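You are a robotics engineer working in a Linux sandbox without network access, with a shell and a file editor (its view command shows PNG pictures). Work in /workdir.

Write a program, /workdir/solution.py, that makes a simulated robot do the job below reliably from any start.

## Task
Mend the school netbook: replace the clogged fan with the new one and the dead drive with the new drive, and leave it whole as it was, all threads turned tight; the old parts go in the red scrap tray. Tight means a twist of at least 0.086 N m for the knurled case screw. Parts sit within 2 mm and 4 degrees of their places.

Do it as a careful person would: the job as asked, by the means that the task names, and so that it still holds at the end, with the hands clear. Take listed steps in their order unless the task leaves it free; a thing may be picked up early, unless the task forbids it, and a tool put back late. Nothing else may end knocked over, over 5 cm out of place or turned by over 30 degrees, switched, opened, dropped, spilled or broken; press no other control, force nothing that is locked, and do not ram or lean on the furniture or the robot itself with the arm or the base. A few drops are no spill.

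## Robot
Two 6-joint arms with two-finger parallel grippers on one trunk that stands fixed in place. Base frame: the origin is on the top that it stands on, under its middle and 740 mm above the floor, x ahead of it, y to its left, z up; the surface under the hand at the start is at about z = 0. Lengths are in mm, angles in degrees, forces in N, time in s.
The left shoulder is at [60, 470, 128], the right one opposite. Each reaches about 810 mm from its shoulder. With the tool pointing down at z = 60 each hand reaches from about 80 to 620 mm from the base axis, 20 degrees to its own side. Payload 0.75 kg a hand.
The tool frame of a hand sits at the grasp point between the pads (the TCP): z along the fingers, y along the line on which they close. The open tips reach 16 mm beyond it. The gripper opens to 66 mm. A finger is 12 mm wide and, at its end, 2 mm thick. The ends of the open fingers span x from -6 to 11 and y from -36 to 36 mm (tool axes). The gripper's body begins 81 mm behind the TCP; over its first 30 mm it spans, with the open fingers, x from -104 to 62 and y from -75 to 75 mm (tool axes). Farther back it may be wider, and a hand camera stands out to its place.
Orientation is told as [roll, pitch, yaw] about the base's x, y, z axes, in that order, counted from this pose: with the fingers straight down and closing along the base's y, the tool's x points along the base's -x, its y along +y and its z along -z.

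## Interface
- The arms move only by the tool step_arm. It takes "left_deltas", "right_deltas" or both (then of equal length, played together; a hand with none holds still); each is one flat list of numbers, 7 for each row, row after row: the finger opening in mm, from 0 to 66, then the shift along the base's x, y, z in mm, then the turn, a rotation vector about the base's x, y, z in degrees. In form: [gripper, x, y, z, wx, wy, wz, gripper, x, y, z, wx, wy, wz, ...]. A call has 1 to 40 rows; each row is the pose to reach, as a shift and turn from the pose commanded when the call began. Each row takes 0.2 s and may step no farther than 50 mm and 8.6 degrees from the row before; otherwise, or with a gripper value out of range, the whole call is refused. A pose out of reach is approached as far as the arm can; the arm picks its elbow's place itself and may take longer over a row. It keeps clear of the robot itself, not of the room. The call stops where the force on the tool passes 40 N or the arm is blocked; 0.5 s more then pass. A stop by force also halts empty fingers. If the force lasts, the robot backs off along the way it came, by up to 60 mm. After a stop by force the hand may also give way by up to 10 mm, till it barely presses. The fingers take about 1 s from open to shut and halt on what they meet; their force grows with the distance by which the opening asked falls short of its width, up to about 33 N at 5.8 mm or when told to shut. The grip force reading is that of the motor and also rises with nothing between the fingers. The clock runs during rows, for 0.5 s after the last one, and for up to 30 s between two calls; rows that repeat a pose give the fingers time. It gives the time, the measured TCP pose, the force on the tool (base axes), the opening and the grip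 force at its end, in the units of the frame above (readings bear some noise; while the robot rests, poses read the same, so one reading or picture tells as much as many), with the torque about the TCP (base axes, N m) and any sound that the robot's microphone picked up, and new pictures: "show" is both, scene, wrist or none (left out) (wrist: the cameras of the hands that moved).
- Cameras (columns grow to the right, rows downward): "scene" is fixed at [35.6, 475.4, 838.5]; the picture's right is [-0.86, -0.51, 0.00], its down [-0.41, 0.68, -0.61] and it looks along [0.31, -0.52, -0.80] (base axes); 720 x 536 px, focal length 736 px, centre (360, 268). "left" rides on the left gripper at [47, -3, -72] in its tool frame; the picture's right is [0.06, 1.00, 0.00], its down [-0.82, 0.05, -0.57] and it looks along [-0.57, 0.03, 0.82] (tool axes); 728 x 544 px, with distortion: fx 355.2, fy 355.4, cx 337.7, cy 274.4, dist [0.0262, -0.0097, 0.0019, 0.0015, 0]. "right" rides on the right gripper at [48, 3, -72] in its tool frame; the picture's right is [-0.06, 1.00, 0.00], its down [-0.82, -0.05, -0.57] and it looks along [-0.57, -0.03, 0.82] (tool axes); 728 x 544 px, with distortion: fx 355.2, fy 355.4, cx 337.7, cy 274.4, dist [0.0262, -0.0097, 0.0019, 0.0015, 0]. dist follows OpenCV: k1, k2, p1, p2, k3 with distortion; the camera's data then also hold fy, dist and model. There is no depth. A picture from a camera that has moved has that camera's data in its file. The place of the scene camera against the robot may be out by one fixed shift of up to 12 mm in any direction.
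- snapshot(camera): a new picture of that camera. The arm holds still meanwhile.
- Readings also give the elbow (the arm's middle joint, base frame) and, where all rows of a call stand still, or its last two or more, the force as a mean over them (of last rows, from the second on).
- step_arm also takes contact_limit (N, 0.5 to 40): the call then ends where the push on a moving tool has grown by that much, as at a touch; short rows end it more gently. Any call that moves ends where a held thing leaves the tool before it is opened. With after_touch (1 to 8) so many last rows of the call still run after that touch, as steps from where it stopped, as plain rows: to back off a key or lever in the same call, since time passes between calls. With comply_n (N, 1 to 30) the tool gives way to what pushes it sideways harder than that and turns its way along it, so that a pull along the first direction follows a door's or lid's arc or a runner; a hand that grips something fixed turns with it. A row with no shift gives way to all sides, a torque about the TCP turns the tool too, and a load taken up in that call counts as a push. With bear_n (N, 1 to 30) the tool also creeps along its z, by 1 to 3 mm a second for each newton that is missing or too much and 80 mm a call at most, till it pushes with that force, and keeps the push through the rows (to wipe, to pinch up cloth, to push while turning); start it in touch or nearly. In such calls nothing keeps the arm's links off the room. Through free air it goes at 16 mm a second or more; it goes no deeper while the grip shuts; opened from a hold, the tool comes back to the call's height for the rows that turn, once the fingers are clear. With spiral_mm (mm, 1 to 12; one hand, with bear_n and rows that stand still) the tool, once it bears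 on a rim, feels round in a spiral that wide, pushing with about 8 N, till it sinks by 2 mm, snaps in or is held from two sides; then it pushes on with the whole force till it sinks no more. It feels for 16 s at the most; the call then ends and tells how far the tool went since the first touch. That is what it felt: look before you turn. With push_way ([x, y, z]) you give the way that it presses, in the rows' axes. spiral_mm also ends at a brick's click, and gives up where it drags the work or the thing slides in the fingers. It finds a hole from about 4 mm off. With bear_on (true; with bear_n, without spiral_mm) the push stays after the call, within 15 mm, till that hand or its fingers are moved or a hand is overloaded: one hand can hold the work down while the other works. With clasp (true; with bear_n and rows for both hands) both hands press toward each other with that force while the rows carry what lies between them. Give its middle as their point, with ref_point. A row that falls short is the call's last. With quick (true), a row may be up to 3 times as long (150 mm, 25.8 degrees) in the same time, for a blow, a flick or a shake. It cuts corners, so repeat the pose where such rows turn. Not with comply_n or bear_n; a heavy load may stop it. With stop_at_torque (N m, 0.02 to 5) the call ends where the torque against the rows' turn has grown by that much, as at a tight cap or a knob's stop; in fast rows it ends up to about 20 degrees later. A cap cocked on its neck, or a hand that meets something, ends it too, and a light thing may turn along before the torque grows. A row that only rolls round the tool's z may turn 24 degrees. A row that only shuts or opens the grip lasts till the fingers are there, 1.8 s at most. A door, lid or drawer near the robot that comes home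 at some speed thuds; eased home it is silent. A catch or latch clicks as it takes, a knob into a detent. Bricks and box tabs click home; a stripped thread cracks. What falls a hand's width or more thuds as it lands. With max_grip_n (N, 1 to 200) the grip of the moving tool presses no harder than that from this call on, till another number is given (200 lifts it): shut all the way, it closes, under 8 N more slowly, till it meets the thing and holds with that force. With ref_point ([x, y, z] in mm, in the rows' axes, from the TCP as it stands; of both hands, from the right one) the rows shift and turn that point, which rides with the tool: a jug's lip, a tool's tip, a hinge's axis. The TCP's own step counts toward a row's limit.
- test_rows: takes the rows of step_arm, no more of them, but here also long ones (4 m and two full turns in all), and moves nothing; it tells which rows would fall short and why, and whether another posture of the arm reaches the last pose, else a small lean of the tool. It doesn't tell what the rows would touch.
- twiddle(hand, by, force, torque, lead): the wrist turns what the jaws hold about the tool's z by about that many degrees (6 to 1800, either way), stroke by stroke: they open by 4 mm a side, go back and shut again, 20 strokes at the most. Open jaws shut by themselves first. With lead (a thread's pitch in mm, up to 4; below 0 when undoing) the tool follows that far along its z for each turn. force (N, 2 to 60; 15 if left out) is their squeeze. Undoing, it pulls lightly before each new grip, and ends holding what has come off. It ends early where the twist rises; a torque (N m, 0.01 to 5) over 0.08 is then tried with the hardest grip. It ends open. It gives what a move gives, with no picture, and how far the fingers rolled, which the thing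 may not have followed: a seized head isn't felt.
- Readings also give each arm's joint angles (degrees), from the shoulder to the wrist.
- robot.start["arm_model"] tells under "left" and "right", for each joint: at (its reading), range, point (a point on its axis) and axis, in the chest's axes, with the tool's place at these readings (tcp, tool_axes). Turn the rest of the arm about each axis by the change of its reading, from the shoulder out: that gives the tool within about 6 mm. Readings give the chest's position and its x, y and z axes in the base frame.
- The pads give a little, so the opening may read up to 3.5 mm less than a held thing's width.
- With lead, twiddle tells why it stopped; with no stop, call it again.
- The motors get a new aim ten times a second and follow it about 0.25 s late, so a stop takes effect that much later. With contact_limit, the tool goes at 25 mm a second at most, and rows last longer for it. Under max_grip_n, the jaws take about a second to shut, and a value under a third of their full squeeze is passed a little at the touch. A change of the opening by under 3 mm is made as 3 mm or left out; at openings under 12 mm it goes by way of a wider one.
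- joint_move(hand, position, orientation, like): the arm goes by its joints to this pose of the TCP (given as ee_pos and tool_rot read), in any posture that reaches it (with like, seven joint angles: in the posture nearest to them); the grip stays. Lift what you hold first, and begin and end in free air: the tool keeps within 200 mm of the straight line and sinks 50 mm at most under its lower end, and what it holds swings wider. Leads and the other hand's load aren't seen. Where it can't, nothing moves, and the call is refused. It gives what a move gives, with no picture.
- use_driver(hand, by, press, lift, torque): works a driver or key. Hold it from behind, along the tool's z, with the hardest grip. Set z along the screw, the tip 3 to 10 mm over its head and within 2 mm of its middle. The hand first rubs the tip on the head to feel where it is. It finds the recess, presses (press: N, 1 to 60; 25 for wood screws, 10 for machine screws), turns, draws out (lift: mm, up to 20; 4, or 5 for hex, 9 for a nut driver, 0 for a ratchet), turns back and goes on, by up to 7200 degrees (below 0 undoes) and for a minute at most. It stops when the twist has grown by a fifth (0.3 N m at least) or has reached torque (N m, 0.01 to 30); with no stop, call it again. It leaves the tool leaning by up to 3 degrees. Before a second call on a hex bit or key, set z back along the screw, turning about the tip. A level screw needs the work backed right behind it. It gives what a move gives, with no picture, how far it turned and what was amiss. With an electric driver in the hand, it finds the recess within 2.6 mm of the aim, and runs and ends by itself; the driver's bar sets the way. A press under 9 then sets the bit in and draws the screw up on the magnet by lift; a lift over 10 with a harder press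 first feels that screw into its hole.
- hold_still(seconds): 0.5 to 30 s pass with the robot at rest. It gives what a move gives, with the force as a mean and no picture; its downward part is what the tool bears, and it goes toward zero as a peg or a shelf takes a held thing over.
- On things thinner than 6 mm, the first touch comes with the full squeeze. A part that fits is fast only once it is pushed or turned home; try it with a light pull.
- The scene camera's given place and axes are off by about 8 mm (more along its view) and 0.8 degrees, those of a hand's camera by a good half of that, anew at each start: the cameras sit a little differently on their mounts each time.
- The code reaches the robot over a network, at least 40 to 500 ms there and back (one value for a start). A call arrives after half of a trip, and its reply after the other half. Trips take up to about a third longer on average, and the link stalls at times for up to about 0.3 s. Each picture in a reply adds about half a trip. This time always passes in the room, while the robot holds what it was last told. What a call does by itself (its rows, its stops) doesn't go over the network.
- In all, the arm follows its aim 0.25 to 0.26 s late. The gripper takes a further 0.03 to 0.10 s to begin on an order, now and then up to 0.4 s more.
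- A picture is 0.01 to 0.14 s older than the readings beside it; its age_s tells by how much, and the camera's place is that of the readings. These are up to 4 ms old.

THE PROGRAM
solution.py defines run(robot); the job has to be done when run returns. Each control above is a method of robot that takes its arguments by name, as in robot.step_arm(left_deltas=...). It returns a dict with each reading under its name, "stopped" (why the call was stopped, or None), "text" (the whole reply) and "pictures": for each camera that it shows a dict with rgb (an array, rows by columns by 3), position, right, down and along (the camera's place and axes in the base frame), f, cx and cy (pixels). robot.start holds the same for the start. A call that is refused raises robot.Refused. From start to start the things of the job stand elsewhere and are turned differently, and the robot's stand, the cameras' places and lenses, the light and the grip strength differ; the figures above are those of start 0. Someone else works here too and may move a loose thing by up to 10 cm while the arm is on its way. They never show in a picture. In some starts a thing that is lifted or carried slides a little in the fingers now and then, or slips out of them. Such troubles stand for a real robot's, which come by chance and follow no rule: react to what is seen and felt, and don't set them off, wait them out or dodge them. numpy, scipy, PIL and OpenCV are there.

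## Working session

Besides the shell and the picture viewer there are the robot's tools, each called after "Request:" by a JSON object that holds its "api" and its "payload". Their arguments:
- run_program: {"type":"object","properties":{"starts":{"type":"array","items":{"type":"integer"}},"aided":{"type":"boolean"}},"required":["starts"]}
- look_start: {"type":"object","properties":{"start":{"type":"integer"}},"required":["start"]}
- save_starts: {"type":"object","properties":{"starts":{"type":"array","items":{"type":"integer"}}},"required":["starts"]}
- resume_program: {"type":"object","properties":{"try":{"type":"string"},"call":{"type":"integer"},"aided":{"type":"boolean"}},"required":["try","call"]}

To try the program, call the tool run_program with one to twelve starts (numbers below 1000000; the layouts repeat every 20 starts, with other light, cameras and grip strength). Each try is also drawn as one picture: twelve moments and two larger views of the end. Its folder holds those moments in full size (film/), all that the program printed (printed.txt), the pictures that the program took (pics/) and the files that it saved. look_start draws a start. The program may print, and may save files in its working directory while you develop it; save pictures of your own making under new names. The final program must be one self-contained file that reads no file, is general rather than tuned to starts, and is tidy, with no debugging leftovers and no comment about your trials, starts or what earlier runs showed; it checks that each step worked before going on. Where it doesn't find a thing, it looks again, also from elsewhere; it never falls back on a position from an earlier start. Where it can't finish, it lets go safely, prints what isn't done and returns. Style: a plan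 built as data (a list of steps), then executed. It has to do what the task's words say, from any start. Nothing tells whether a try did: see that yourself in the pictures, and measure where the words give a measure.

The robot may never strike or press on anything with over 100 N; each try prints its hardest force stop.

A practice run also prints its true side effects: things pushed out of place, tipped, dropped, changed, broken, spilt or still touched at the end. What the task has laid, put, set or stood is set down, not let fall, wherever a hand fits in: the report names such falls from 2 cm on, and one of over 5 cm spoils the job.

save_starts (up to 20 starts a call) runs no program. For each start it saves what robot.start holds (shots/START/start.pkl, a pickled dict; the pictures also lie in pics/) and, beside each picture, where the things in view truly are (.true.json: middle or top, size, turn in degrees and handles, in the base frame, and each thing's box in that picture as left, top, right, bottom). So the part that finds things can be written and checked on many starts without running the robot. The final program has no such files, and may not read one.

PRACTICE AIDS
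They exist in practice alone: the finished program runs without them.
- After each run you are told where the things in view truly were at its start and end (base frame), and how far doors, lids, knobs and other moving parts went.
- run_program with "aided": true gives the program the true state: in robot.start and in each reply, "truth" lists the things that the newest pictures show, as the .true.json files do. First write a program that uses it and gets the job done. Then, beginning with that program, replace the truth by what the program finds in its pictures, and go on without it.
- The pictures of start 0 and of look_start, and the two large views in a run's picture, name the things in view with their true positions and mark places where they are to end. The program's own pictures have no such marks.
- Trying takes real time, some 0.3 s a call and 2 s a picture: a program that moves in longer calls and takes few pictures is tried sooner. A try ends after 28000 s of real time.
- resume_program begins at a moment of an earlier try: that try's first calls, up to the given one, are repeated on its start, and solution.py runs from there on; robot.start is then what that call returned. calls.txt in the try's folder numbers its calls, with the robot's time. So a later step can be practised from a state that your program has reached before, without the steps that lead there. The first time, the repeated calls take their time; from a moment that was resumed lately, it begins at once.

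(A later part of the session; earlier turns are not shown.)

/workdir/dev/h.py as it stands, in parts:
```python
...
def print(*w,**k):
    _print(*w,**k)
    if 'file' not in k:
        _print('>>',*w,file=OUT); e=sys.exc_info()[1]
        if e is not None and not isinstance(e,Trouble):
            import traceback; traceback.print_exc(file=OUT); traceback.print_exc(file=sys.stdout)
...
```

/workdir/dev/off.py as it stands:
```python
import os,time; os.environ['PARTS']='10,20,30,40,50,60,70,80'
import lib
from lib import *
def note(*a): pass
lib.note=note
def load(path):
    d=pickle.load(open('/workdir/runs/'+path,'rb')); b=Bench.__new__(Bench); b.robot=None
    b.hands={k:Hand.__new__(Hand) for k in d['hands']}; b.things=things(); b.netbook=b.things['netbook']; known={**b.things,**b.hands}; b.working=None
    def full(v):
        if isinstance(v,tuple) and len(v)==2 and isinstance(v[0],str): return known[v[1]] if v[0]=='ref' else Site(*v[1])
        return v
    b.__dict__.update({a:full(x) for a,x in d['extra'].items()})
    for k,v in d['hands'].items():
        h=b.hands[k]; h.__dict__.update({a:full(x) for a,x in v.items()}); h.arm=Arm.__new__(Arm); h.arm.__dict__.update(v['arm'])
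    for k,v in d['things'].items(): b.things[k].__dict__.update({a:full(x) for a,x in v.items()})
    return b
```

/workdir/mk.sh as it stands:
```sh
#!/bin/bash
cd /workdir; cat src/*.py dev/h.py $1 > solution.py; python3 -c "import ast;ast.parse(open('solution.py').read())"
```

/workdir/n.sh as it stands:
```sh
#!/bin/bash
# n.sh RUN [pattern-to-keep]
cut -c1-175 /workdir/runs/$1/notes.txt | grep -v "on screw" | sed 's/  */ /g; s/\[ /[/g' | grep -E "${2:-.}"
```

```bash
cd /workdir && cat src/10_geom.py src/20_vision.py src/30_model.py; ./mk.sh dev/none.py; cat dev/t20.py
```

```text
import itertools
from collections import namedtuple
from operator import itemgetter

import cv2
import numpy as np
from scipy.ndimage import gaussian_filter1d, maximum_filter1d
from scipy.spatial.transform import Rotation

# ---------------------------------------------------------------- geometry
# Poses are 4x4 matrices in mm. A twist is [shift in mm, rotation vector in degrees].

DOWN = np.diag([-1.0, 1.0, -1.0])


def turn(vector):
    return Rotation.from_rotvec(np.radians(np.asarray(vector, float))).as_matrix()


def turn_vector(matrix):
    return np.degrees(Rotation.from_matrix(matrix).as_rotvec())


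def pose(position=(0, 0, 0), matrix=None):
    result = np.eye(4)
    result[:3, 3] = position
    if matrix is not None:
        result[:3, :3] = matrix
    return result


def flat(x, y, z=0.0, yaw=0.0):
    return pose((x, y, z), turn((0, 0, yaw)))


def inv(a):
    return pose(-a[:3, :3].T @ a[:3, 3], a[:3, :3].T)


def moved(a, points):
    return np.asarray(points, float) @ a[:3, :3].T + a[:3, 3]


def from_twist(twist):
    return pose(twist[:3], turn(twist[3:]))


def to_twist(a):
    return np.r_[a[:3, 3], turn_vector(a[:3, :3])]


def heading(a):
    return np.degrees(np.arctan2(a[1, 0], a[0, 0]))


def tilt(a):
    return np.degrees(np.arccos(np.clip(a[2, 2], -1, 1)))


def wrap(angle, period=360.0):
    return (angle + period / 2) % period - period / 2


def skew(v):
    return np.array([[0, -v[2], v[1]], [v[2], 0, -v[0]], [-v[1], v[0], 0.0]])


def adjoint(a):
    """Carries a twist from the frame a into the frame in which a is given."""
    result = np.zeros((6, 6))
    result[:3, :3] = result[3:, 3:] = a[:3, :3]
    result[:3, 3:] = skew(a[:3, 3]) @ a[:3, :3] * np.pi / 180
    return result


def cloud(bodies, spacing):
    """Points all through some boxes, each given by its bounds."""
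    grids = [np.meshgrid(*[np.linspace(a, b, 2 + int((b - a) / spacing)) for a, b in np.reshape(body, (3, 2))])
             for body in bodies]
    return np.vstack([np.reshape(grid, (3, -1)).T for grid in grids])


def spread(shift, angle, frame=None):
    """Covariance of a twist with these standard deviations in the given frame."""
    cov = np.diag(np.r_[np.broadcast_to(shift, 3), np.broadcast_to(angle, 3)].astype(float) ** 2)
    return cov if frame is None else carried(cov, frame)


def carried(cov, frame):
    return adjoint(frame) @ cov @ adjoint(frame).T


# ---------------------------------------------------------------- fitting outlines to pictures
# An outline is an array with a row for each sample: point, tangent, kind, slack in mm.
# Seen from above, what the kind names lies on the left of the tangent.

LIGHT, DARK, KNURL, BLUE, RED, GROOVE, STRIPE, ANY = range(8)


def line(a, b, kind, slack=0.1, step=3.0):
    a, b = np.array(a, float), np.array(b, float)
    length = np.linalg.norm(b - a)
    count = max(1, int(length / step))
    rows = np.empty((count, 8))
    rows[:, :3] = a + np.outer((np.arange(count) + 0.5) / count, b - a)
    rows[:, 3:] = [*(b - a) / length, kind, slack]
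    return rows


def box(x0, x1, y0, y1, z, kind, slack=0.1, step=3.0, corner=1.0, sides="nrfl"):
    """A level rectangle with the kind inside; its sides are near, right, far and left."""
    ends = {"n": ((x0, y1 - corner), (x0, y0 + corner)), "r": ((x0 + corner, y0), (x1 - corner, y0)),
            "f": ((x1, y0 + corner), (x1, y1 - corner)), "l": ((x1 - corner, y1), (x0 + corner, y1))}
    return np.vstack([line((*ends[s][0], z), (*ends[s][1], z), kind, slack, step) for s in sides])


def ring(x, y, z, radius, kind, slack=0.1, count=20):
    angle = np.arange(count) * 2 * np.pi / count
    c, s, one = np.cos(angle), np.sin(angle), np.ones(count)
    return np.c_[x + radius * c, y + radius * s, z * one, -s, c, 0 * one, kind * one, slack * one]


def placed(a, outline):
    return np.c_[moved(a, outline[:, :3]), outline[:, 3:6] @ a[:3, :3].T, outline[:, 6:]]


class View:
    """One picture, with its lens and a mask of what hides the work."""

    def __init__(self, picture):
        self.rgb = np.asarray(picture["rgb"])[..., :3]
        self.focal = np.array([picture["f"], picture.get("fy", picture["f"])], float)
        self.centre = np.array([picture["cx"], picture["cy"]], float) - 0.5
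        self.dist = np.array(picture.get("dist", np.zeros(5)), float)
        self.told = pose(picture["position"], Rotation.from_matrix(
            np.c_[picture["right"], picture["down"], picture["along"]]).as_matrix())
        self.smooth = cv2.GaussianBlur(self.rgb.astype(np.float32), (0, 0), 0.6)
        self.hidden = np.zeros(self.rgb.shape[:2], np.uint8)

    def project(self, points):
        xy = points[..., :2] / np.maximum(points[..., 2:], 1.0)
        xy = np.clip(xy, -1.8, 1.8)
        x, y = xy[..., 0], xy[..., 1]
        k1, k2, p1, p2, k3 = self.dist
        r2 = x * x + y * y
        radial = 1 + r2 * (k1 + r2 * (k2 + r2 * k3))
        bent = np.stack([x * radial + 2 * p1 * x * y + p2 * (r2 + 2 * x * x),
                         y * radial + p1 * (r2 + 2 * y * y) + 2 * p2 * x * y], -1)
        return bent * self.focal + self.centre

    def rays(self, pixels):
        matrix = np.array([[self.focal[0], 0, self.centre[0]], [0, self.focal[1], self.centre[1]], [0, 0, 1]])
        xy = cv2.undistortPoints(np.asarray(pixels, float).reshape(-1, 1, 2), matrix, self.dist)[:, 0]
        return np.c_[xy, np.ones(len(xy))]

    def sample(self, pixels, image=None):
        pixels = pixels.astype(np.float32)
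        return cv2.remap(self.smooth if image is None else image, pixels[..., 0], pixels[..., 1],
                         cv2.INTER_LINEAR, borderMode=cv2.BORDER_REPLICATE)

    def clear(self, pixels):
        rows, cols = self.hidden.shape
        u, v = np.rint(pixels[..., 0]).astype(int), np.rint(pixels[..., 1]).astype(int)
        inside = (u > 1) & (u < cols - 2) & (v > 1) & (v < rows - 2)
        return inside & (self.hidden[np.clip(v, 0, rows - 1), np.clip(u, 0, cols - 1)] == 0)

    def plan(self, camera, xs, ys, z):
        """The level plane at height z, resampled on a grid; and where it is seen."""
        grid = np.stack(np.meshgrid(xs, ys, [z], indexing="ij"), -1)[:, :, 0]
        local = moved(inv(camera), grid)
        pixels = self.project(local)
        return self.sample(pixels), self.clear(pixels) & (local[..., 2] > 10)


def across(view, outline, at):
    """Where the samples show, their left-hand normals, and how these pixels move with a twist."""
    points = outline[:, :3]
    local = moved(at, points)
    pixels = view.project(local)
    slope = np.stack([(view.project(local + 0.05 * axis) - pixels) / 0.05 for axis in at[:3, :3].T], -1)
    tangent = np.einsum("nij,nj->ni", slope, outline[:, 3:6])
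    tangent /= np.linalg.norm(tangent, axis=1, keepdims=True) + 1e-9
    normal = np.c_[tangent[:, 1], -tangent[:, 0]]
    shift = np.einsum("ni,nij->nj", normal, slope)
    usable = (local[:, 2] > 15) & (np.abs(local[:, :2]).max(1) < 1.3 * local[:, 2]) & view.clear(pixels)
    return pixels, normal, np.c_[shift, np.cross(points, shift) * np.pi / 180], usable


def paled(rgb):
    """Brightness in which the blue board counts as a light ground."""
    return rgb.mean(-1) + 1.2 * np.maximum(rgb[..., 2] - rgb[..., 0], 0)


def responses(view, kinds, pixels, normal, reach):
    """How much each spot along each normal looks like the sample's kind of edge, and its weight in linear light."""
    pad = 5
    offsets = np.arange(-reach - pad, reach + pad + 1)
    spots = pixels[:, None] + offsets[None, :, None] * normal[:, None]
    along = np.c_[normal[:, 1], -normal[:, 0]][:, None]
    rgb = sum(view.sample(spots + k * along) for k in (-2, -1, 0, 1, 2)) / 5
    grey = rgb.mean(-1)
    level = gaussian_filter1d(grey, 2.5, axis=1) + 25
    red, green, blue = rgb.transpose(2, 0, 1)
    channel = np.select([kinds[:, None] == k for k in (DARK, KNURL, BLUE, RED)],
                        [-grey, -paled(rgb), blue - red, 0.7 * (red - green)], grey)
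    result = gaussian_filter1d(channel, 0.8, axis=1, order=1) / level
    bend = gaussian_filter1d(grey, 1.1, axis=1, order=2) / level
    slope = gaussian_filter1d(grey, 1.1, axis=1, order=1) / level
    result[kinds == GROOVE] = (2 * bend - 0.7 * np.abs(slope))[kinds == GROOVE]
    result[kinds == STRIPE] = (-4 * bend - 1.4 * np.abs(slope))[kinds == STRIPE]
    result[kinds == ANY] = np.abs(result[kinds == ANY])
    clear = maximum_filter1d((~view.clear(spots)).astype(np.uint8), 5, axis=1) == 0
    level *= (gaussian_filter1d(grey, 0.8, axis=1) / 100 + 0.1) ** np.where(kinds <= DARK, 0.55, 0)[:, None]
    return np.where(clear, result, 0)[:, pad:-pad], clear[:, pad:-pad], level[:, pad:-pad]


def search(view, outline, at, cov, rng):
    """The twist, within the given spread, that lays the outline on the most edges."""
    pixels, normal, jacobian, usable = across(view, outline, at)
    usable = np.flatnonzero(usable)
    if len(usable) < 6:
        return np.zeros(6)
    usable = usable[np.linspace(0, len(usable) - 1, min(len(usable), 260)).astype(int)]
    root = np.linalg.cholesky(cov + 1e-9 * np.eye(6))
    moves = jacobian[usable] @ root
    width = np.median(np.linalg.norm(moves, axis=1))
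    reach = int(np.clip(3.5 * width + 4, 6, 110))
    strength, clear, _ = responses(view, outline[usable, 6], pixels[usable], normal[usable], reach)
    peaks = np.where(strength >= maximum_filter1d(strength, 3, axis=1), np.clip(strength / 0.06, 0, 1), 0)
    offsets = np.arange(-reach, reach + 1)
    distance2 = (offsets[:, None] - offsets[None]) ** 2.0
    index = np.arange(len(usable))
    guesses, blur = rng.standard_normal((2500, 6)) * 1.1, max(width / 3, 1.2)
    guesses[0] = 0
    scale = np.linalg.inv(np.eye(6) + moves.T @ moves / len(usable) / blur ** 2)
    while True:
        field = (peaks[:, None, :] * np.exp(-distance2 / (2 * blur ** 2)).astype(np.float32)).max(-1)
        field = np.where(clear, field, 0.3)
        landed = np.clip(np.rint(guesses @ moves.T).astype(int) + reach, 0, 2 * reach)
        score = field[index, landed].mean(1) - 0.004 * (guesses ** 2).sum(1)
        best = guesses[np.argsort(-score)[:40]]
        if blur <= 1.2:
            return root @ best[0]
        blur = max(blur * 0.7, 1.19)
        scale = np.linalg.inv(4 * np.eye(6) + 6 * moves.T @ moves / len(usable) / blur ** 2)
        guesses = np.vstack([best, np.repeat(best, 40, 0)
                             + rng.standard_normal((1600, 6)) @ np.linalg.cholesky(scale).T])


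def matches(view, outline, at, reach):
    """Offsets of the nearest fitting edges, their Jacobians and deviations; and how many could show."""
    pixels, normal, jacobian, usable = across(view, outline, at)
    index = np.flatnonzero(usable)
    if not len(index):
        return index, np.zeros(0), np.zeros((0, 6)), np.zeros(0), 0
    strength, clear, level = responses(view, outline[index, 6], pixels[index], normal[index], reach + 1)
    before, here, after = strength[:, :-2], strength[:, 1:-1], strength[:, 2:]
    offsets = np.arange(-reach, reach + 1)
    peak = (here >= before) & (here > after) & (here > 0.018) & clear[:, :-2] & clear[:, 2:]
    best = np.argmax(peak * np.sqrt(np.abs(here)) * np.exp(-0.5 * (offsets / (0.6 * reach)) ** 2), axis=1)
    rows = np.arange(len(index))
    a, b, c = (np.log(np.maximum(strength * level, 0.05))[rows, best + k] for k in range(3))
    found = peak[rows, best]
    offset = offsets[best] + np.clip(0.5 * (a - c) / np.minimum(a - 2 * b + c, -1e-9), -1.2, 1.2)
    per_mm = np.linalg.norm(jacobian[index, :3], axis=1)
    deviation = np.sqrt(0.25 ** 2 + (0.012 / np.maximum(here[rows, best], 0.01)) ** 2 + (outline[index, 7] * per_mm) ** 2)
    return index[found], offset[found], jacobian[index[found]], deviation[found], int(clear[:, reach + 1].sum())


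class Fit:
    """An outline laid on a picture: its pose in the camera's frame, and how well it is known."""

    def __init__(self, view, outline, guess, cov, coarse=True):
        rng = np.random.default_rng(0)
        self.at = guess
        if coarse:
            for share in (1.0, 0.09):
                self.at = self.at @ from_twist(search(view, outline, self.at, cov * share, rng))
        prior = np.linalg.inv(cov + 1e-9 * np.eye(6))
        for reach in (6, 4, 3, 3):
            index, offset, jacobian, deviation, self.shown = matches(view, outline, self.at, reach)
            step, away = np.zeros(6), to_twist(inv(guess) @ self.at)
            for soften in (reach / 2, reach / 3, 1, 1):
                misfit = (offset - jacobian @ step) / deviation
                weight = 1 / (1 + (misfit / (1.5 * soften)) ** 2) ** 2 / deviation ** 2 / 5
                self.information = jacobian.T @ (weight[:, None] * jacobian)
                step = np.linalg.solve(self.information + prior, jacobian.T @ (weight * offset) - prior @ away)
            self.at = self.at @ from_twist(step)
        self.agreeing = index[np.abs(offset - jacobian @ step) < 2.5 * deviation]
        self.share = len(self.agreeing) / max(self.shown, 1)
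        self.cov = np.linalg.inv(self.information + prior)


def candidates(view, camera, outline, centre, radius, yaws, count=4, cell=1.5):
    """The level poses around a centre at which the outline meets the most edges, best first."""
    outline = outline[~np.isin(outline[:, 6], (GROOVE, STRIPE))]
    outline = outline[np.linspace(0, len(outline) - 1, min(len(outline), 140)).astype(int)]
    border = int(np.linalg.norm(outline[:, :2], axis=1).max() / cell) + 2
    half = int(radius / cell)
    steps = np.arange(-half - border, half + border + 1) * cell
    rgb, seen = view.plan(camera, centre[0] + steps, centre[1] + steps, centre[2] + np.median(outline[:, 2]))
    seen = cv2.erode(seen.astype(np.uint8), np.ones((5, 5), np.uint8))
    red, green, blue = cv2.GaussianBlur(rgb, (0, 0), 1.2).transpose(2, 0, 1)
    grey = (red + green + blue) / 3
    slopes = {}
    for kind, channel in ((LIGHT, grey), (DARK, -grey), (ANY, grey), (BLUE, blue - red), (RED, red - green)):
        slope = np.array(np.gradient(channel)) / (grey + 25)
        slopes[kind] = slope * seen / (np.hypot(*slope) + 0.03)
    size, found = 2 * half + 1, []
    for yaw in yaws:
        score = np.zeros((size, size), np.float32)
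        for x, y, _, tx, ty, _, kind, _ in placed(flat(0, 0, 0, yaw), outline):
            i, j = border + round(x / cell), border + round(y / cell)
            along_x, along_y = slopes[int(kind)][:, i:i + size, j:j + size]
            response = tx * along_y - ty * along_x
            score += np.abs(response) if kind == ANY else response
        for _ in range(2):
            i, j = np.unravel_index(np.argmax(score), score.shape)
            found.append((score[i, j], centre[0] + (i - half) * cell, centre[1] + (j - half) * cell, yaw))
            score[max(i - 8, 0):i + 9, max(j - 8, 0):j + 9] = -np.inf
    best = []
    for _, x, y, yaw in sorted(found, reverse=True):
        if len(best) < count and all(np.hypot(x - a, y - b) > 10 or abs(wrap(yaw - c)) > 20 for a, b, c in best):
            best.append((x, y, yaw))
    return [flat(x, y, centre[2], yaw) for x, y, yaw in best]


# ---------------------------------------------------------------- the gripper as its camera sees it

TIP = 15.2


def finger_edges(width, side):
    """Near edge, tip and far edge of one finger's silhouette, as functions of the tool's z."""
    def near(z):
        return np.array([9.26 + 0.208 * (11 - z), side * (width / 2 + 3.79 + 0.43 * (11 - z)), z])

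    def far(z):
        return np.array([-2.8 - 0.362 * (11 - z), side * (width / 2 + 0.31 + 0.1 * (11 - z)), z])

    def tip(x):
        return np.array([x, side * (width / 2 - 0.07), TIP])
    return near, tip, far


def finger_outline(width):
    rows = []
    for side in (-1, 1):
        near, tip, far = finger_edges(width, side)
        for a, b, step in ((near(-17), near(10), 1.5), (tip(7), tip(0), 0.5), (far(10), far(-40), 2.0)):
            rows.append(line(a, b, DARK, 0.02, step) if side > 0 else line(b, a, DARK, 0.02, step))
    return np.vstack(rows)


def finger_mask(view, tool, width):
    mask = np.zeros_like(view.hidden)
    for side in (-1, 1):
        near, tip, far = finger_edges(width, side)
        out = np.array([0, side * 90.0, 0])
        corners = np.array([near(-31) + out, near(-31), near(TIP), tip(8.4), tip(-1.3), far(-75), far(-75) + out])
        rim = np.vstack([np.linspace(a, b, 12) for a, b in zip(corners, np.roll(corners, -1, 0))])
        polygon = np.rint(view.project(moved(tool, rim))).astype(np.int32)
        cv2.fillPoly(mask, [polygon], 1)
        cv2.polylines(mask, [polygon], True, 1, 5)
    return mask


def behind(eye, points, frame, bounds):
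    """Which points a box, given by its bounds in a frame, hides from the eye."""
    eye, points = moved(inv(frame), eye), moved(inv(frame), points)
    way = points - eye
    way = np.where(np.abs(way) < 1e-6, 1e-6, way)
    hits = (np.reshape(bounds, (3, 2)).T[:, None] - eye) / way
    enter, leave = hits.min(0).max(1), hits.max(0).min(1)
    return (enter < leave) & (leave > 0) & (enter < 1 - 0.3 / np.linalg.norm(way, axis=1))
from off import *
import glob
for run in sorted(glob.glob(f'runs/{sys.argv[1]}_start*')):
    L=pickle.load(open(run+'/log.pkl','rb')); out={'left':[],'right':[]}; last=None
    for i,(n,k,r) in enumerate(L):
        if 'stop_at_torque' in k:
            h='left' if 'left_deltas' in k else 'right'; d=np.reshape(k[h+'_deltas'],(-1,7)); by=np.linalg.norm(d[:,4:],axis=1).max(); p=r[h+'_ee_pos'][:2]
            def yaw(r): 
                T=[t for t in r.get('truth',[]) if 'screw' in t['name'] and np.hypot(*(np.array(t['centre'][:2])-p))<40]; return T[0]['yaw'] if T else np.nan
            if by<100 or r['stopped']:
              st=r['stopped'] or ''; row=st.split('row ')[1].split()[0] if 'row ' in st else '-'
              out[h].append(f"{by:.0f}:r{row} j{abs(r[h+'_joint angles'][6]-last[h+'_joint angles'][6]):.0f} T{r[h+'_torque'][2]:.2f} y{yaw(r):.0f}" + (f">{yaw(L[i+1][2]):.0f}" if yaw(L[i+1][2])!=yaw(r) else ''))
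        if 'left_ee_pos' in r: last=r
    for h in out:
        if out[h]: print(run[9:],h[0],' | '.join(out[h]))
```

Request:
{"api": "run_program", "payload": {"starts": [7,21,23,24,25,26,27,28,29,30], "aided": true}}

```text
start 7: the program ran to its end; ended at 1432 s after 849 calls; force stops 0; side effects: none; picture: runs/031_start7/film.png
truly, at the start (base frame, mm): new fan middle [410.0, -245.0, 25.0], turned -90.0 degrees; new drive middle [410.0, -350.0, 24.0], turned -90.0 degrees; service cover middle [321.0, -45.0, 54.0], turned -90.0 degrees; knurled case screw middle [277.0, 58.0, 52.0], turned -90.0 degrees; knurled case screw middle [277.0, -148.0, 52.0], turned -90.0 degrees; long-life battery middle [407.0, -45.0, 47.0], turned -90.0 degrees; clogged fan middle [320.0, 5.0, 41.0], turned -90.0 degrees; scrap tray top [390.0, 215.0, 16.0], turned -90.0 degrees; school netbook middle [345.0, -45.0, 33.0], turned -90.0 degrees; blue work board middle [340.0, -45.0, 11.0], turned -90.0 degrees; red scrap tray middle [390.0, 215.0, 23.0], turned -90.0 degrees; netbook leaflet middle [608.0, -60.0, 133.0], turned -89.0 degrees
truly, at the end (base frame, mm): new fan middle [320.0, 6.0, 41.0], turned -90.0 degrees; service cover middle [321.0, -44.0, 54.0], turned -90.0 degrees; knurled case screw middle [277.0, 59.0, 52.0], turned 177.0 degrees; knurled case screw middle [277.0, -147.0, 52.0], turned -108.0 degrees; long-life battery middle [407.0, -44.0, 47.0], turned -90.0 degrees; clogged fan middle [390.0, 258.0, 21.0], turned -90.0 degrees; dead drive middle [389.0, 183.0, 20.0], turned -90.0 degrees; scrap tray top [390.0, 215.0, 16.0], turned -90.0 degrees; red scrap tray middle [390.0, 215.0, 23.0], turned -90.0 degrees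; school netbook middle [345.0, -44.0, 33.0], turned -90.0 degrees; blue work board middle [340.0, -45.0, 11.0], turned -90.0 degrees; netbook leaflet middle [608.0, -60.0, 133.0], turned -89.0 degrees
The netbook is mended.

start 21: the program ran to its end; ended at 1283 s after 867 calls; force stops 0; side effects: none; picture: runs/031_start21/film.png
truly, at the start (base frame, mm): new fan middle [360.0, -195.0, 25.0], turned -90.0 degrees; new drive middle [360.0, -300.0, 24.0], turned -90.0 degrees; service cover middle [272.0, 5.0, 54.0], turned -90.0 degrees; knurled case screw middle [227.0, 108.0, 52.0], turned -90.0 degrees; knurled case screw middle [227.0, -98.0, 52.0], turned -90.0 degrees; long-life battery middle [357.0, 5.0, 47.0], turned -90.0 degrees; clogged fan middle [270.0, 55.0, 41.0], turned -90.0 degrees; scrap tray top [340.0, 265.0, 16.0], turned -90.0 degrees; school netbook middle [295.0, 5.0, 33.0], turned -90.0 degrees; blue work board middle [290.0, 5.0, 11.0], turned -90.0 degrees; red scrap tray middle [340.0, 265.0, 23.0], turned -90.0 degrees; netbook leaflet middle [562.0, -1.0, 133.0], turned -91.0 degrees
truly, at the end (base frame, mm): new fan middle [270.0, 56.0, 41.0], turned -90.0 degrees; service cover middle [271.0, 5.0, 54.0], turned -90.0 degrees; knurled case screw middle [227.0, 109.0, 52.0], turned -75.0 degrees; knurled case screw middle [228.0, -97.0, 52.0], turned -55.0 degrees; long-life battery middle [357.0, 6.0, 47.0], turned -90.0 degrees; clogged fan middle [341.0, 308.0, 21.0], turned -90.0 degrees; dead drive middle [339.0, 234.0, 20.0], turned -90.0 degrees; scrap tray top [340.0, 265.0, 16.0], turned -90.0 degrees; red scrap tray middle [340.0, 265.0, 23.0], turned -90.0 degrees; school netbook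 middle [295.0, 6.0, 33.0], turned -90.0 degrees; blue work board middle [290.0, 5.0, 11.0], turned -90.0 degrees; netbook leaflet middle [562.0, -1.0, 133.0], turned -91.0 degrees
scrap the dead drive: the dead drive slipped out of the left hand
The netbook is mended.

start 23: the program ran to its end; ended at 1617 s after 726 calls; force stops 0; side effects: none; picture: runs/031_start23/film.png
truly, at the start (base frame, mm): new fan middle [410.0, -245.0, 25.0], turned -90.0 degrees; new drive middle [410.0, -350.0, 24.0], turned -90.0 degrees; service cover middle [321.0, -45.0, 54.0], turned -90.0 degrees; knurled case screw middle [277.0, 58.0, 52.0], turned -90.0 degrees; knurled case screw middle [277.0, -148.0, 52.0], turned -90.0 degrees; long-life battery middle [407.0, -45.0, 47.0], turned -90.0 degrees; clogged fan middle [320.0, 5.0, 41.0], turned -90.0 degrees; scrap tray top [390.0, 215.0, 16.0], turned -90.0 degrees; red scrap tray middle [390.0, 215.0, 23.0], turned -90.0 degrees; school netbook middle [345.0, -45.0, 33.0], turned -90.0 degrees; blue work board middle [340.0, -45.0, 11.0], turned -90.0 degrees; netbook leaflet middle [610.0, -70.0, 133.0], turned -90.0 degrees
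truly, at the end (base frame, mm): new fan middle [410.0, -245.0, 25.0], turned -90.0 degrees; new drive middle [410.0, -350.0, 24.0], turned -90.0 degrees; service cover middle [278.0, -310.0, 19.0], turned -90.0 degrees; knurled case screw middle [255.0, 201.0, 24.0], turned -52.0 degrees; knurled case screw middle [255.0, 144.0, 24.0], turned -76.0 degrees; long-life battery middle [116.0, -168.0, 15.0], turned -70.0 degrees; clogged fan middle [385.0, 158.0, 31.0], turned -90.0 degrees; dead drive middle [320.0, -83.0, 40.0], turned -90.0 degrees; scrap tray top [390.0, 215.0, 16.0], turned -90.0 degrees; red scrap tray middle [390.0, 215.0, 23.0], turned -90.0 degrees; school netbook middle [345.0, -45.0, 33.0], turned -90.0 degrees; blue work board middle [340.0, -45.0, 11.0], turned -90.0 degrees; netbook leaflet middle [610.0, -70.0, 133.0], turned -90.0 degrees
scrap the clogged fan: the clogged fan slipped out of the left hand
scrap the clogged fan: the clogged fan isn't found
scrap the clogged fan: the clogged fan isn't found
scrap the clogged fan: the clogged fan isn't found
scrap the clogged fan: the clogged fan isn't found
scrap the clogged fan: the clogged fan isn't found
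scrap the clogged fan: the clogged fan isn't found
scrap the clogged fan: the clogged fan isn't found
Not done: scrap the clogged fan; fit the new fan; scrap the dead drive; fit the new drive; put the cover on; start the right screw; start the left screw; tighten the left screw; tighten the right screw; put the battery in; check the work; take the hands away

start 24: the program ran to its end; ended at 1473 s after 846 calls; force stops 0; side effects: none; picture: runs/031_start24/film.png
truly, at the start (base frame, mm): new fan middle [410.0, -245.0, 25.0], turned -90.0 degrees; new drive middle [410.0, -350.0, 24.0], turned -90.0 degrees; service cover middle [321.0, -45.0, 54.0], turned -90.0 degrees; knurled case screw middle [277.0, 58.0, 52.0], turned -90.0 degrees; knurled case screw middle [277.0, -148.0, 52.0], turned -90.0 degrees; long-life battery middle [407.0, -45.0, 47.0], turned -90.0 degrees; clogged fan middle [320.0, 5.0, 41.0], turned -90.0 degrees; scrap tray top [390.0, 215.0, 16.0], turned -90.0 degrees; red scrap tray middle [390.0, 215.0, 23.0], turned -90.0 degrees; school netbook middle [345.0, -45.0, 33.0], turned -90.0 degrees; blue work board middle [340.0, -45.0, 11.0], turned -90.0 degrees; netbook leaflet middle [610.0, -46.0, 133.0], turned -92.0 degrees
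truly, at the end (base frame, mm): new fan middle [320.0, 5.0, 41.0], turned -89.0 degrees; service cover middle [321.0, -45.0, 54.0], turned -90.0 degrees; knurled case screw middle [277.0, 58.0, 52.0], turned -80.0 degrees; knurled case screw middle [277.0, -148.0, 52.0], turned -70.0 degrees; long-life battery middle [408.0, -44.0, 47.0], turned -90.0 degrees; clogged fan middle [390.0, 257.0, 21.0], turned -90.0 degrees; dead drive middle [390.0, 182.0, 20.0], turned -90.0 degrees; scrap tray top [390.0, 215.0, 16.0], turned -90.0 degrees; red scrap tray middle [390.0, 215.0, 23.0], turned -90.0 degrees; school netbook middle [345.0, -44.0, 33.0], turned -90.0 degrees; blue work board middle [340.0, -45.0, 11.0], turned -90.0 degrees; netbook leaflet middle [610.0, -46.0, 133.0], turned -92.0 degrees
The netbook is mended.

start 25: the program ran to its end; ended at 1377 s after 846 calls; force stops 0; side effects: none; picture: runs/031_start25/film.png
truly, at the start (base frame, mm): new fan middle [410.0, -245.0, 25.0], turned -90.0 degrees; new drive middle [410.0, -350.0, 24.0], turned -90.0 degrees; service cover middle [321.0, -45.0, 54.0], turned -90.0 degrees; knurled case screw middle [277.0, 58.0, 52.0], turned -90.0 degrees; knurled case screw middle [277.0, -148.0, 52.0], turned -90.0 degrees; long-life battery middle [407.0, -45.0, 47.0], turned -90.0 degrees; clogged fan middle [320.0, 5.0, 41.0], turned -90.0 degrees; school netbook middle [345.0, -45.0, 33.0], turned -90.0 degrees; blue work board middle [340.0, -45.0, 11.0], turned -90.0 degrees; red scrap tray middle [390.0, 215.0, 23.0], turned -90.0 degrees; netbook leaflet middle [610.0, -42.0, 133.0], turned -88.0 degrees
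truly, at the end (base frame, mm): new fan middle [321.0, 5.0, 41.0], turned -91.0 degrees; service cover middle [323.0, -45.0, 54.0], turned -90.0 degrees; knurled case screw middle [278.0, 58.0, 52.0], turned -53.0 degrees; knurled case screw middle [277.0, -148.0, 52.0], turned -81.0 degrees; long-life battery middle [408.0, -46.0, 47.0], turned -90.0 degrees; clogged fan middle [391.0, 257.0, 21.0], turned -90.0 degrees; dead drive middle [391.0, 181.0, 20.0], turned -90.0 degrees; scrap tray top [391.0, 215.0, 16.0], turned -90.0 degrees; red scrap tray middle [391.0, 215.0, 23.0], turned -90.0 degrees; school netbook middle [346.0, -45.0, 33.0], turned -90.0 degrees; blue work board middle [340.0, -45.0, 11.0], turned -90.0 degrees; netbook leaflet middle [610.0, -42.0, 133.0], turned -88.0 degrees
The netbook is mended.

start 26: the program ran to its end; ended at 1369 s after 844 calls; force stops 0; side effects: none; picture: runs/031_start26/film.png
truly, at the start (base frame, mm): new fan middle [410.0, -245.0, 25.0], turned -90.0 degrees; new drive middle [410.0, -350.0, 24.0], turned -90.0 degrees; service cover middle [321.0, -45.0, 54.0], turned -90.0 degrees; knurled case screw middle [277.0, 58.0, 52.0], turned -90.0 degrees; knurled case screw middle [277.0, -148.0, 52.0], turned -90.0 degrees; long-life battery middle [407.0, -45.0, 47.0], turned -90.0 degrees; clogged fan middle [320.0, 5.0, 41.0], turned -90.0 degrees; scrap tray top [390.0, 215.0, 16.0], turned -90.0 degrees; school netbook middle [345.0, -45.0, 33.0], turned -90.0 degrees; blue work board middle [340.0, -45.0, 11.0], turned -90.0 degrees; red scrap tray middle [390.0, 215.0, 23.0], turned -90.0 degrees; netbook leaflet middle [607.0, -57.0, 133.0], turned -89.0 degrees
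truly, at the end (base frame, mm): service cover middle [323.0, -44.0, 54.0], turned -90.0 degrees; knurled case screw middle [278.0, 59.0, 52.0], turned -72.0 degrees; knurled case screw middle [278.0, -147.0, 52.0], turned -79.0 degrees; long-life battery middle [409.0, -44.0, 47.0], turned -90.0 degrees; clogged fan middle [391.0, 257.0, 21.0], turned -90.0 degrees; dead drive middle [391.0, 181.0, 20.0], turned -90.0 degrees; scrap tray top [391.0, 215.0, 16.0], turned -90.0 degrees; red scrap tray middle [391.0, 215.0, 23.0], turned -90.0 degrees; school netbook middle [346.0, -44.0, 33.0], turned -90.0 degrees; blue work board middle [340.0, -45.0, 11.0], turned -90.0 degrees; netbook leaflet middle [607.0, -57.0, 133.0], turned -89.0 degrees
The netbook is mended.

start 27: the program ran to its end; ended at 1518 s after 891 calls; force stops 0; side effects: none; picture: runs/031_start27/film.png
truly, at the start (base frame, mm): new fan middle [410.0, -245.0, 25.0], turned -90.0 degrees; new drive middle [410.0, -350.0, 24.0], turned -90.0 degrees; service cover middle [322.0, -45.0, 54.0], turned -90.0 degrees; knurled case screw middle [277.0, 58.0, 52.0], turned -90.0 degrees; knurled case screw middle [277.0, -148.0, 52.0], turned -90.0 degrees; long-life battery middle [407.0, -45.0, 47.0], turned -90.0 degrees; clogged fan middle [320.0, 5.0, 41.0], turned -90.0 degrees; scrap tray top [390.0, 215.0, 16.0], turned -90.0 degrees; red scrap tray middle [390.0, 215.0, 23.0], turned -90.0 degrees; school netbook middle [345.0, -45.0, 33.0], turned -90.0 degrees; blue work board middle [340.0, -45.0, 11.0], turned -90.0 degrees; netbook leaflet middle [608.0, -60.0, 133.0], turned -89.0 degrees
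truly, at the end (base frame, mm): new fan middle [320.0, 6.0, 41.0], turned -90.0 degrees; service cover middle [321.0, -44.0, 54.0], turned -90.0 degrees; knurled case screw middle [277.0, 59.0, 52.0], turned -74.0 degrees; knurled case screw middle [277.0, -147.0, 52.0], turned -115.0 degrees; long-life battery middle [407.0, -44.0, 47.0], turned -90.0 degrees; clogged fan middle [392.0, 256.0, 21.0], turned -90.0 degrees; dead drive middle [391.0, 182.0, 20.0], turned -90.0 degrees; scrap tray top [391.0, 215.0, 16.0], turned -90.0 degrees; red scrap tray middle [391.0, 215.0, 23.0], turned -90.0 degrees; school netbook middle [345.0, -44.0, 33.0], turned -90.0 degrees; blue work board middle [340.0, -45.0, 11.0], turned -90.0 degrees; netbook leaflet middle [608.0, -60.0, 133.0], turned -89.0 degrees
scrap the dead drive: the dead drive doesn't go down
scrap the dead drive: the dead drive doesn't go down
The netbook is mended.

start 28: the program ran to its end; ended at 1243 s after 839 calls; force stops 2, the hardest at 40 N; side effects: none; picture: runs/031_start28/film.png
truly, at the start (base frame, mm): new fan middle [410.0, -195.0, 25.0], turned -90.0 degrees; new drive middle [410.0, -300.0, 24.0], turned -90.0 degrees; service cover middle [322.0, 5.0, 54.0], turned -90.0 degrees; knurled case screw middle [277.0, 108.0, 52.0], turned -90.0 degrees; knurled case screw middle [277.0, -98.0, 52.0], turned -90.0 degrees; long-life battery middle [407.0, 5.0, 47.0], turned -90.0 degrees; clogged fan middle [320.0, 55.0, 41.0], turned -90.0 degrees; scrap tray top [390.0, 265.0, 16.0], turned -90.0 degrees; school netbook middle [345.0, 5.0, 33.0], turned -90.0 degrees; blue work board middle [340.0, 5.0, 11.0], turned -90.0 degrees; red scrap tray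 middle [390.0, 265.0, 23.0], turned -90.0 degrees; netbook leaflet middle [605.0, 5.0, 133.0], turned -90.0 degrees
truly, at the end (base frame, mm): new fan middle [321.0, 57.0, 41.0], turned -90.0 degrees; service cover middle [322.0, 7.0, 54.0], turned -90.0 degrees; knurled case screw middle [278.0, 109.0, 52.0], turned -54.0 degrees; knurled case screw middle [278.0, -97.0, 52.0], turned -77.0 degrees; long-life battery middle [408.0, 6.0, 49.0], turned -90.0 degrees; clogged fan middle [390.0, 309.0, 21.0], turned -90.0 degrees; dead drive middle [391.0, 233.0, 20.0], turned -90.0 degrees; scrap tray top [391.0, 265.0, 16.0], turned -90.0 degrees; red scrap tray middle [391.0, 265.0, 23.0], turned -90.0 degrees; school netbook middle [346.0, 6.0, 33.0], turned -90.0 degrees; blue work board middle [340.0, 6.0, 11.0], turned -90.0 degrees; netbook leaflet middle [605.0, 5.0, 133.0], turned -90.0 degrees
put the battery in: the battery doesn't go down
The netbook is mended.

start 29: the program ran to its end; ended at 1333 s after 844 calls; force stops 0; side effects: none; picture: runs/031_start29/film.png
truly, at the start (base frame, mm): new fan middle [410.0, -245.0, 25.0], turned -90.0 degrees; new drive middle [410.0, -350.0, 24.0], turned -90.0 degrees; service cover middle [321.0, -45.0, 54.0], turned -90.0 degrees; knurled case screw middle [277.0, 58.0, 52.0], turned -90.0 degrees; knurled case screw middle [277.0, -148.0, 52.0], turned -90.0 degrees; long-life battery middle [407.0, -45.0, 47.0], turned -90.0 degrees; clogged fan middle [320.0, 5.0, 41.0], turned -90.0 degrees; scrap tray top [390.0, 215.0, 16.0], turned -90.0 degrees; school netbook middle [345.0, -45.0, 33.0], turned -90.0 degrees; blue work board middle [340.0, -45.0, 11.0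], turned -90.0 degrees; red scrap tray middle [390.0, 215.0, 23.0], turned -90.0 degrees; netbook leaflet middle [610.0, -30.0, 133.0], turned -90.0 degrees
truly, at the end (base frame, mm): new fan middle [320.0, 6.0, 41.0], turned -90.0 degrees; service cover middle [321.0, -44.0, 54.0], turned -90.0 degrees; knurled case screw middle [277.0, 59.0, 52.0], turned -60.0 degrees; knurled case screw middle [277.0, -147.0, 52.0], turned -71.0 degrees; long-life battery middle [407.0, -44.0, 47.0], turned -90.0 degrees; clogged fan middle [391.0, 258.0, 21.0], turned -90.0 degrees; dead drive middle [389.0, 184.0, 20.0], turned -90.0 degrees; scrap tray top [390.0, 215.0, 16.0], turned -90.0 degrees; red scrap tray middle [390.0, 215.0, 23.0], turned -90.0 degrees; school netbook middle [345.0, -44.0, 33.0], turned -90.0 degrees; blue work board middle [340.0, -45.0, 11.0], turned -90.0 degrees; netbook leaflet middle [610.0, -30.0, 133.0], turned -90.0 degrees
put the battery in: the battery slipped out of the right hand
The netbook is mended.

start 30: the program ran to its end; ended at 1191 s after 808 calls; force stops 0; side effects: none; picture: runs/031_start30/film.png
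truly, at the start (base frame, mm): new fan middle [410.0, -245.0, 25.0], turned -90.0 degrees; new drive middle [410.0, -350.0, 24.0], turned -90.0 degrees; service cover middle [321.0, -45.0, 54.0], turned -90.0 degrees; knurled case screw middle [277.0, 58.0, 52.0], turned -90.0 degrees; knurled case screw middle [277.0, -148.0, 52.0], turned -90.0 degrees; long-life battery middle [407.0, -45.0, 47.0], turned -90.0 degrees; clogged fan middle [320.0, 5.0, 41.0], turned -90.0 degrees; scrap tray top [390.0, 215.0, 16.0], turned -90.0 degrees; red scrap tray middle [390.0, 215.0, 23.0], turned -90.0 degrees; school netbook middle [345.0, -45.0, 33.0], turned -90.0 degrees; blue work board middle [340.0, -45.0, 11.0], turned -90.0 degrees; netbook leaflet middle [607.0, -31.0, 133.0], turned -89.0 degrees
truly, at the end (base frame, mm): new fan middle [320.0, 6.0, 41.0], turned -90.0 degrees; service cover middle [322.0, -44.0, 54.0], turned -90.0 degrees; knurled case screw middle [277.0, 59.0, 52.0], turned -117.0 degrees; knurled case screw middle [277.0, -147.0, 52.0], turned -60.0 degrees; long-life battery middle [408.0, -44.0, 47.0], turned -90.0 degrees; clogged fan middle [390.0, 256.0, 21.0], turned -90.0 degrees; dead drive middle [392.0, 182.0, 20.0], turned -90.0 degrees; scrap tray top [390.0, 215.0, 16.0], turned -90.0 degrees; red scrap tray middle [390.0, 215.0, 23.0], turned -90.0 degrees; school netbook middle [345.0, -44.0, 33.0], turned -90.0 degrees; blue work board middle [340.0, -45.0, 11.0], turned -90.0 degrees; netbook leaflet middle [607.0, -31.0, 133.0], turned -89.0 degrees
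The netbook is mended.
```

```bash
cd /workdir && cat > dev/t20.py <<'E'
from off import *
import glob
for run in sorted(glob.glob(f'runs/{sys.argv[1]}_start*')):
    L=pickle.load(open(run+'/log.pkl','rb')); out={'left':[],'right':[]}; last=None
    for i,(n,k,r) in enumerate(L):
        if n=='step_arm':
            h='left' if 'left_deltas' in k else 'right'; d=np.reshape(k[h+'_deltas'],(-1,7)); by=np.linalg.norm(d[:,4:],axis=1).max(); p=r[h+'_ee_pos'][:2]
            if 'stop_at_torque' in k or (d[0,0]==0 and d[-1,0]>0):
              def yaw(r): 
                T=[t for t in r.get('truth',[]) if 'screw' in t['name'] and np.hypot(*(np.array(t['centre'][:2])-p))<40]; return T[0]['yaw'] if T else np.nan
              if by<100 or r['stopped']:
                st=r['stopped'] or ''; row=st.split('row ')[1].split()[0] if 'row ' in st else '-'
                out[h].append(f"{by:.0f}:r{row} T{r[h+'_torque'][2]:.2f} y{yaw(r):.0f}" + (f">{yaw(L[i+1][2]):.0f}" if yaw(L[i+1][2])!=yaw(r) else ''))
        if 'left_ee_pos' in r: last=r
    for h in out:
        if out[h]: print(run[9:],h[0],' | '.join(out[h]))
E
cd dev && cd .. && python3 dev/t20.py 031; ./n.sh 031_start28 | sed -n '/== 16/,$p'; ./n.sh 031_start29 | sed -n '/== 16/,$p'
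```

```text
start21 l 160:r10 T-0.27 y-59 | 30:r- T-0.09 y-70 | 30:r4 T-0.25 y-74 | 26:r- T-0.13 y-75
start21 r 160:r12 T-0.17 y-44 | 30:r4 T-0.26 y-53 | 26:r- T-0.11 y-55
start24 l 160:r14 T-0.29 y-68 | 30:r4 T-0.28 y-79 | 26:r- T-0.12 y-80
start24 r 160:r12 T-0.28 y-57 | 30:r5 T0.00 y-66 | 26:r- T-0.14 y-70
start25 l 160:r11 T-0.25 y-41>-40 | 30:r4 T-0.30 y-50 | 26:r- T-0.15 y-53
start25 r 160:r10 T-0.18 y-65>-64 | 30:r4 T-0.07 y-80 | 26:r- T-0.12 y-81
start26 l 160:r12 T-0.25 y-55 | 30:r4 T-0.30 y-66 | 26:r- T-0.08 y-72
start26 r 160:r15 T-0.29 y-77>-76 | 30:r4 T-0.21 y-78 | 26:r- T-0.09 y-79
start27 l 160:r12 T-0.19 y-55 | 30:r5 T-0.28 y-65 | 26:r- T-0.09 y-74
start27 r 160:r16 T-0.32 y-105 | 30:r4 T-0.36 y-113 | 26:r- T-0.12 y-115
start28 l 160:r12 T-0.27 y-50 | 30:r4 T-0.19 y-53 | 26:r- T-0.10 y-54
start28 r 160:r12 T-0.16 y-58 | 30:r- T-0.14 y-75 | 30:r4 T-0.15 y-76 | 26:r- T-0.08 y-77
start29 l 160:r13 T-0.22 y-59 | 30:r4 T-0.28 y-59 | 26:r- T-0.13 y-60
start29 r 160:r13 T-0.15 y-68 | 30:r3 T-0.14 y-70 | 26:r- T-0.13 y-71
start30 l 160:r11 T-0.20 y-106 | 30:r4 T-0.28 y-116 | 26:r- T-0.07 y-117
start30 r 160:r12 T-0.20 y-47 | 30:r4 T-0.29 y-54 | 26:r- T-0.08 y-60
start7 l 160:r16 T-0.22 y-176 | 30:r- T-0.10 y177 | 30:r4 T-0.25 y177 | 26:r- T-0.12 y176
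start7 r 160:r15 T-0.19 y-92 | 30:r4 T-0.21 y-103 | 26:r- T-0.15 y-108
== 16 put the battery in call 745 t=1122.2
[757] gripped R53.8 battery [-230.2 -172.6 -0.2 0.0 0.3 19.9] T[-230,-172,15]y20t0 [0.4 0.5 0.8 0.2 -0.3 0.1] [0.8 0.4 1.4 0.1 -0.3 0.0]
 drag 7.7/4 5.7/6 3.1/6 -0.6/5
[761] lifted R53.8 battery [-229.5 -172.5 9.4 -0.3 0.3 19.7] T[-230,-172,24]y20t0 [-0.8 -0.2 -0.6 0.3 -0.0 0.2]
[762] in hand R53.8 battery [-229.8 -172.5 9.0 -0.3 0.3 19.7] T[-230,-172,24]y20t0 132 132 132 135 [-0.0 0.1 -0.2 -0.0 -0.0 -0.1]
[764] in hand R53.8 battery [62.4 -1.6 57.0 -0.7 0.5 0.3] T[62,-1,72]y0t1 127 127 127 135 [0.0 -0.0 -0.0 -0.0 -0.0 -0.0]
 !! [794] None stopped in row 2 (right hand): the force on the tool passed its limit at 40 N (the reading
 drag -18.8/-4 -18.6/-5 -16.9/-7 -15.9/-4 -12.9/-8 -12.4/-7 -12.2/-5 -7.6/-6 -7.5/-4 -7.3/-2 -5.9/-1 -5.2/-1 -5.2/0 -5.1/3 -5.0/5 -5.0/7 -4.9/9 -4.9/9 -4.7/10 -4.2/12 -3.6
[794] down R53.8 battery [63.6 1.9 34.1 0.4 -0.6 0.1] T[63,1,51]y0t2 [-1.8 -0.5 -2.1 -0.4 0.6 0.2]
>> put the battery in: the battery doesn't go down
[797] in hand R53.8 battery [61.2 -0.4 60.6 1.9 0.3 0.1] T[61,-1,75]y0t2 67 125 125 133 [-0.0 -0.3 1.5 2.1 0.2 0.1]
 !! [823] None stopped in row 2 (right hand): the force on the tool passed its limit at 40 N (the reading
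 drag -21.9/6 -15.0/0 -12.9/0 -12.3/6 -9.7/1 -8.3/-0 -8.3/0 -8.2/1 -7.9/-0 -7.2/-0 -6.8/0 -6.7/2 -5.8/1 -4.7/1 -3.0/2 -2.9/4 -2.9/9 -2.6/13 -2.6/12 -2.5/14 -2.5/12 -2.5/10
[823] down R53.8 battery [63.4 1.5 33.3 0.4 -0.4 0.0] T[63,0,49]y0t1 [-1.7 -0.1 -1.3 -0.4 0.4 0.3]
 jump #137 1.5
[827] let go R65.8 battery [62.0 1.4 33.0 0.7 0.0 0.2] T[63,0,49]y0t1 True [0.2 -0.4 1.0 0.7 0.0 -0.1]
== 17 check the work call 827 t=1219.1
[831] check battery [62.4 1.4 33.3 0.9 -0.3 0.1] T[63,0,49]y0t1 True [0.6 -0.4 1.3 0.9 -0.3 -0.3]
[833] check cover [-24.2 1.1 46.6 0.0 -0.1 0.1] T[-23,1,54]y0t0 True [-0.0 -0.2 -0.4 0.0 -0.1 -0.2]
[835] check dead drive [45.7 230.8 15.9 0.1 0.3 0.1] T[46,227,20]y0t0 True [0.4 0.7 -0.0 0.0 0.4 0.2]
[837] check clogged fan [44.6 303.5 16.4 0.4 0.7 -0.3] T[45,303,21]y0t0 True [-0.9 1.4 0.3 0.3 0.8 -0.2]
== 18 take the hands away call 837 t=1239.1
>> The netbook is mended.
== 16 put the battery in call 757 t=1202.3
[768] gripped R53.8 battery [-228.9 -123.9 -0.3 0.0 -0.1 20.7] T[-229,-124,15]y20t0 [-0.2 -0.7 0.5 -0.1 0.1 -0.3] [0.6 -0.4 1.0 -0.1 0.0 -0.4]
 drag 8.0/4 6.3/6 3.8/6 0.2/6
[772] lifted R53.8 battery [-228.7 -122.8 8.5 0.2 -0.1 20.7] T[-229,-123,23]y20t0 [-0.2 -1.0 0.2 -0.2 -0.0 -0.0]
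[773] in hand R53.8 battery [-228.9 -123.2 8.0 0.2 -0.1 20.3] T[-229,-123,23]y20t0 136 136 136 137 [-0.0 -0.5 -0.2 -0.1 0.0 -0.4]
 !! [774] None stopped in row 5 (right hand): the held thing left the tool; the commanded pose is now the
>> put the battery in: the battery slipped out of the right hand
[777] found R65.9 battery [-233.6 -127.2 -0.3 -0.1 -0.0 23.2] T[-234,-127,15]y23t0
[779] sighted R65.9 battery [-233.5 -127.2 -0.6 -0.1 -0.3 23.2] T[-234,-127,15]y23t0
[781] sighted R65.9 battery [-233.6 -127.2 -0.4 -0.0 0.3 23.2] T[-234,-127,15]y23t0
[792] gripped R53.8 battery [-233.5 -127.0 -0.3 -0.1 0.1 23.6] T[-234,-127,15]y23t0 [-0.5 -0.4 0.6 0.2 -0.0 -0.1] [-0.1 0.3 0.7 0.2 -0.2 -0.3]
 drag 8.2/4 5.6/5 2.6/5 -0.5/3
[796] lifted R53.8 battery [-233.1 -127.0 9.3 -0.3 -0.0 23.4] T[-234,-127,25]y23t0 [-0.3 -0.1 -0.5 0.2 0.2 0.2]
[797] in hand R53.8 battery [-233.3 -127.2 9.1 -0.4 -0.0 23.1] T[-234,-127,25]y23t0 135 135 135 135 [0.0 -0.3 0.1 -0.1 -0.1 -0.3]
[799] in hand R53.8 battery [60.5 -2.7 57.3 -0.6 0.6 -0.6] T[60,-2,73]y-1t1 119 119 119 135 [0.0 -0.0 0.0 -0.0 -0.0 -0.0]
 !! [820] snap 
 drag -16.7/0 -12.4/1 -8.8/1 -7.5/3 -7.1/6 -6.4/4 -6.2/6 -6.0/8 -5.8/9 -5.2/4 -4.9/1 -4.8/-0 -4.6/5 -4.5/10 -0.9/10 -0.7/10 -0.8/13 -0.7/15 -0.6/13 -0.6/13 -0.6/12 -0.6/12
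[828] down R53.8 battery [62.6 0.8 31.0 0.3 -0.3 -0.1] T[62,1,47]y0t0 [-0.1 -0.8 1.0 -0.3 0.3 0.0]
[832] let go R65.6 battery [62.6 0.3 31.8 -0.0 -0.2 -0.1] T[62,1,47]y0t0 True [0.1 0.1 -0.2 -0.0 -0.2 -0.0]
== 17 check the work call 832 t=1308.8
[834] check battery [62.8 0.3 31.5 -0.1 -0.4 -0.1] T[62,1,47]y0t0 True [0.3 0.1 -0.5 -0.1 -0.4 -0.0]
[836] check cover [-23.7 0.1 46.5 -0.1 -0.2 0.1] T[-24,1,54]y0t0 True [-0.2 -0.2 -0.5 -0.1 -0.2 0.2]
[840] check dead drive [44.2 231.6 16.4 0.1 0.3 -0.2] T[44,229,20]y0t0 True [-0.9 1.2 0.5 -0.0 0.4 -0.1]
[842] check clogged fan [45.8 303.1 16.8 0.1 0.5 -0.1] T[46,303,21]y0t0 True [0.7 0.7 0.7 -0.0 0.6 -0.0]
== 18 take the hands away call 842 t=1328.7
>> The netbook is mended.
```

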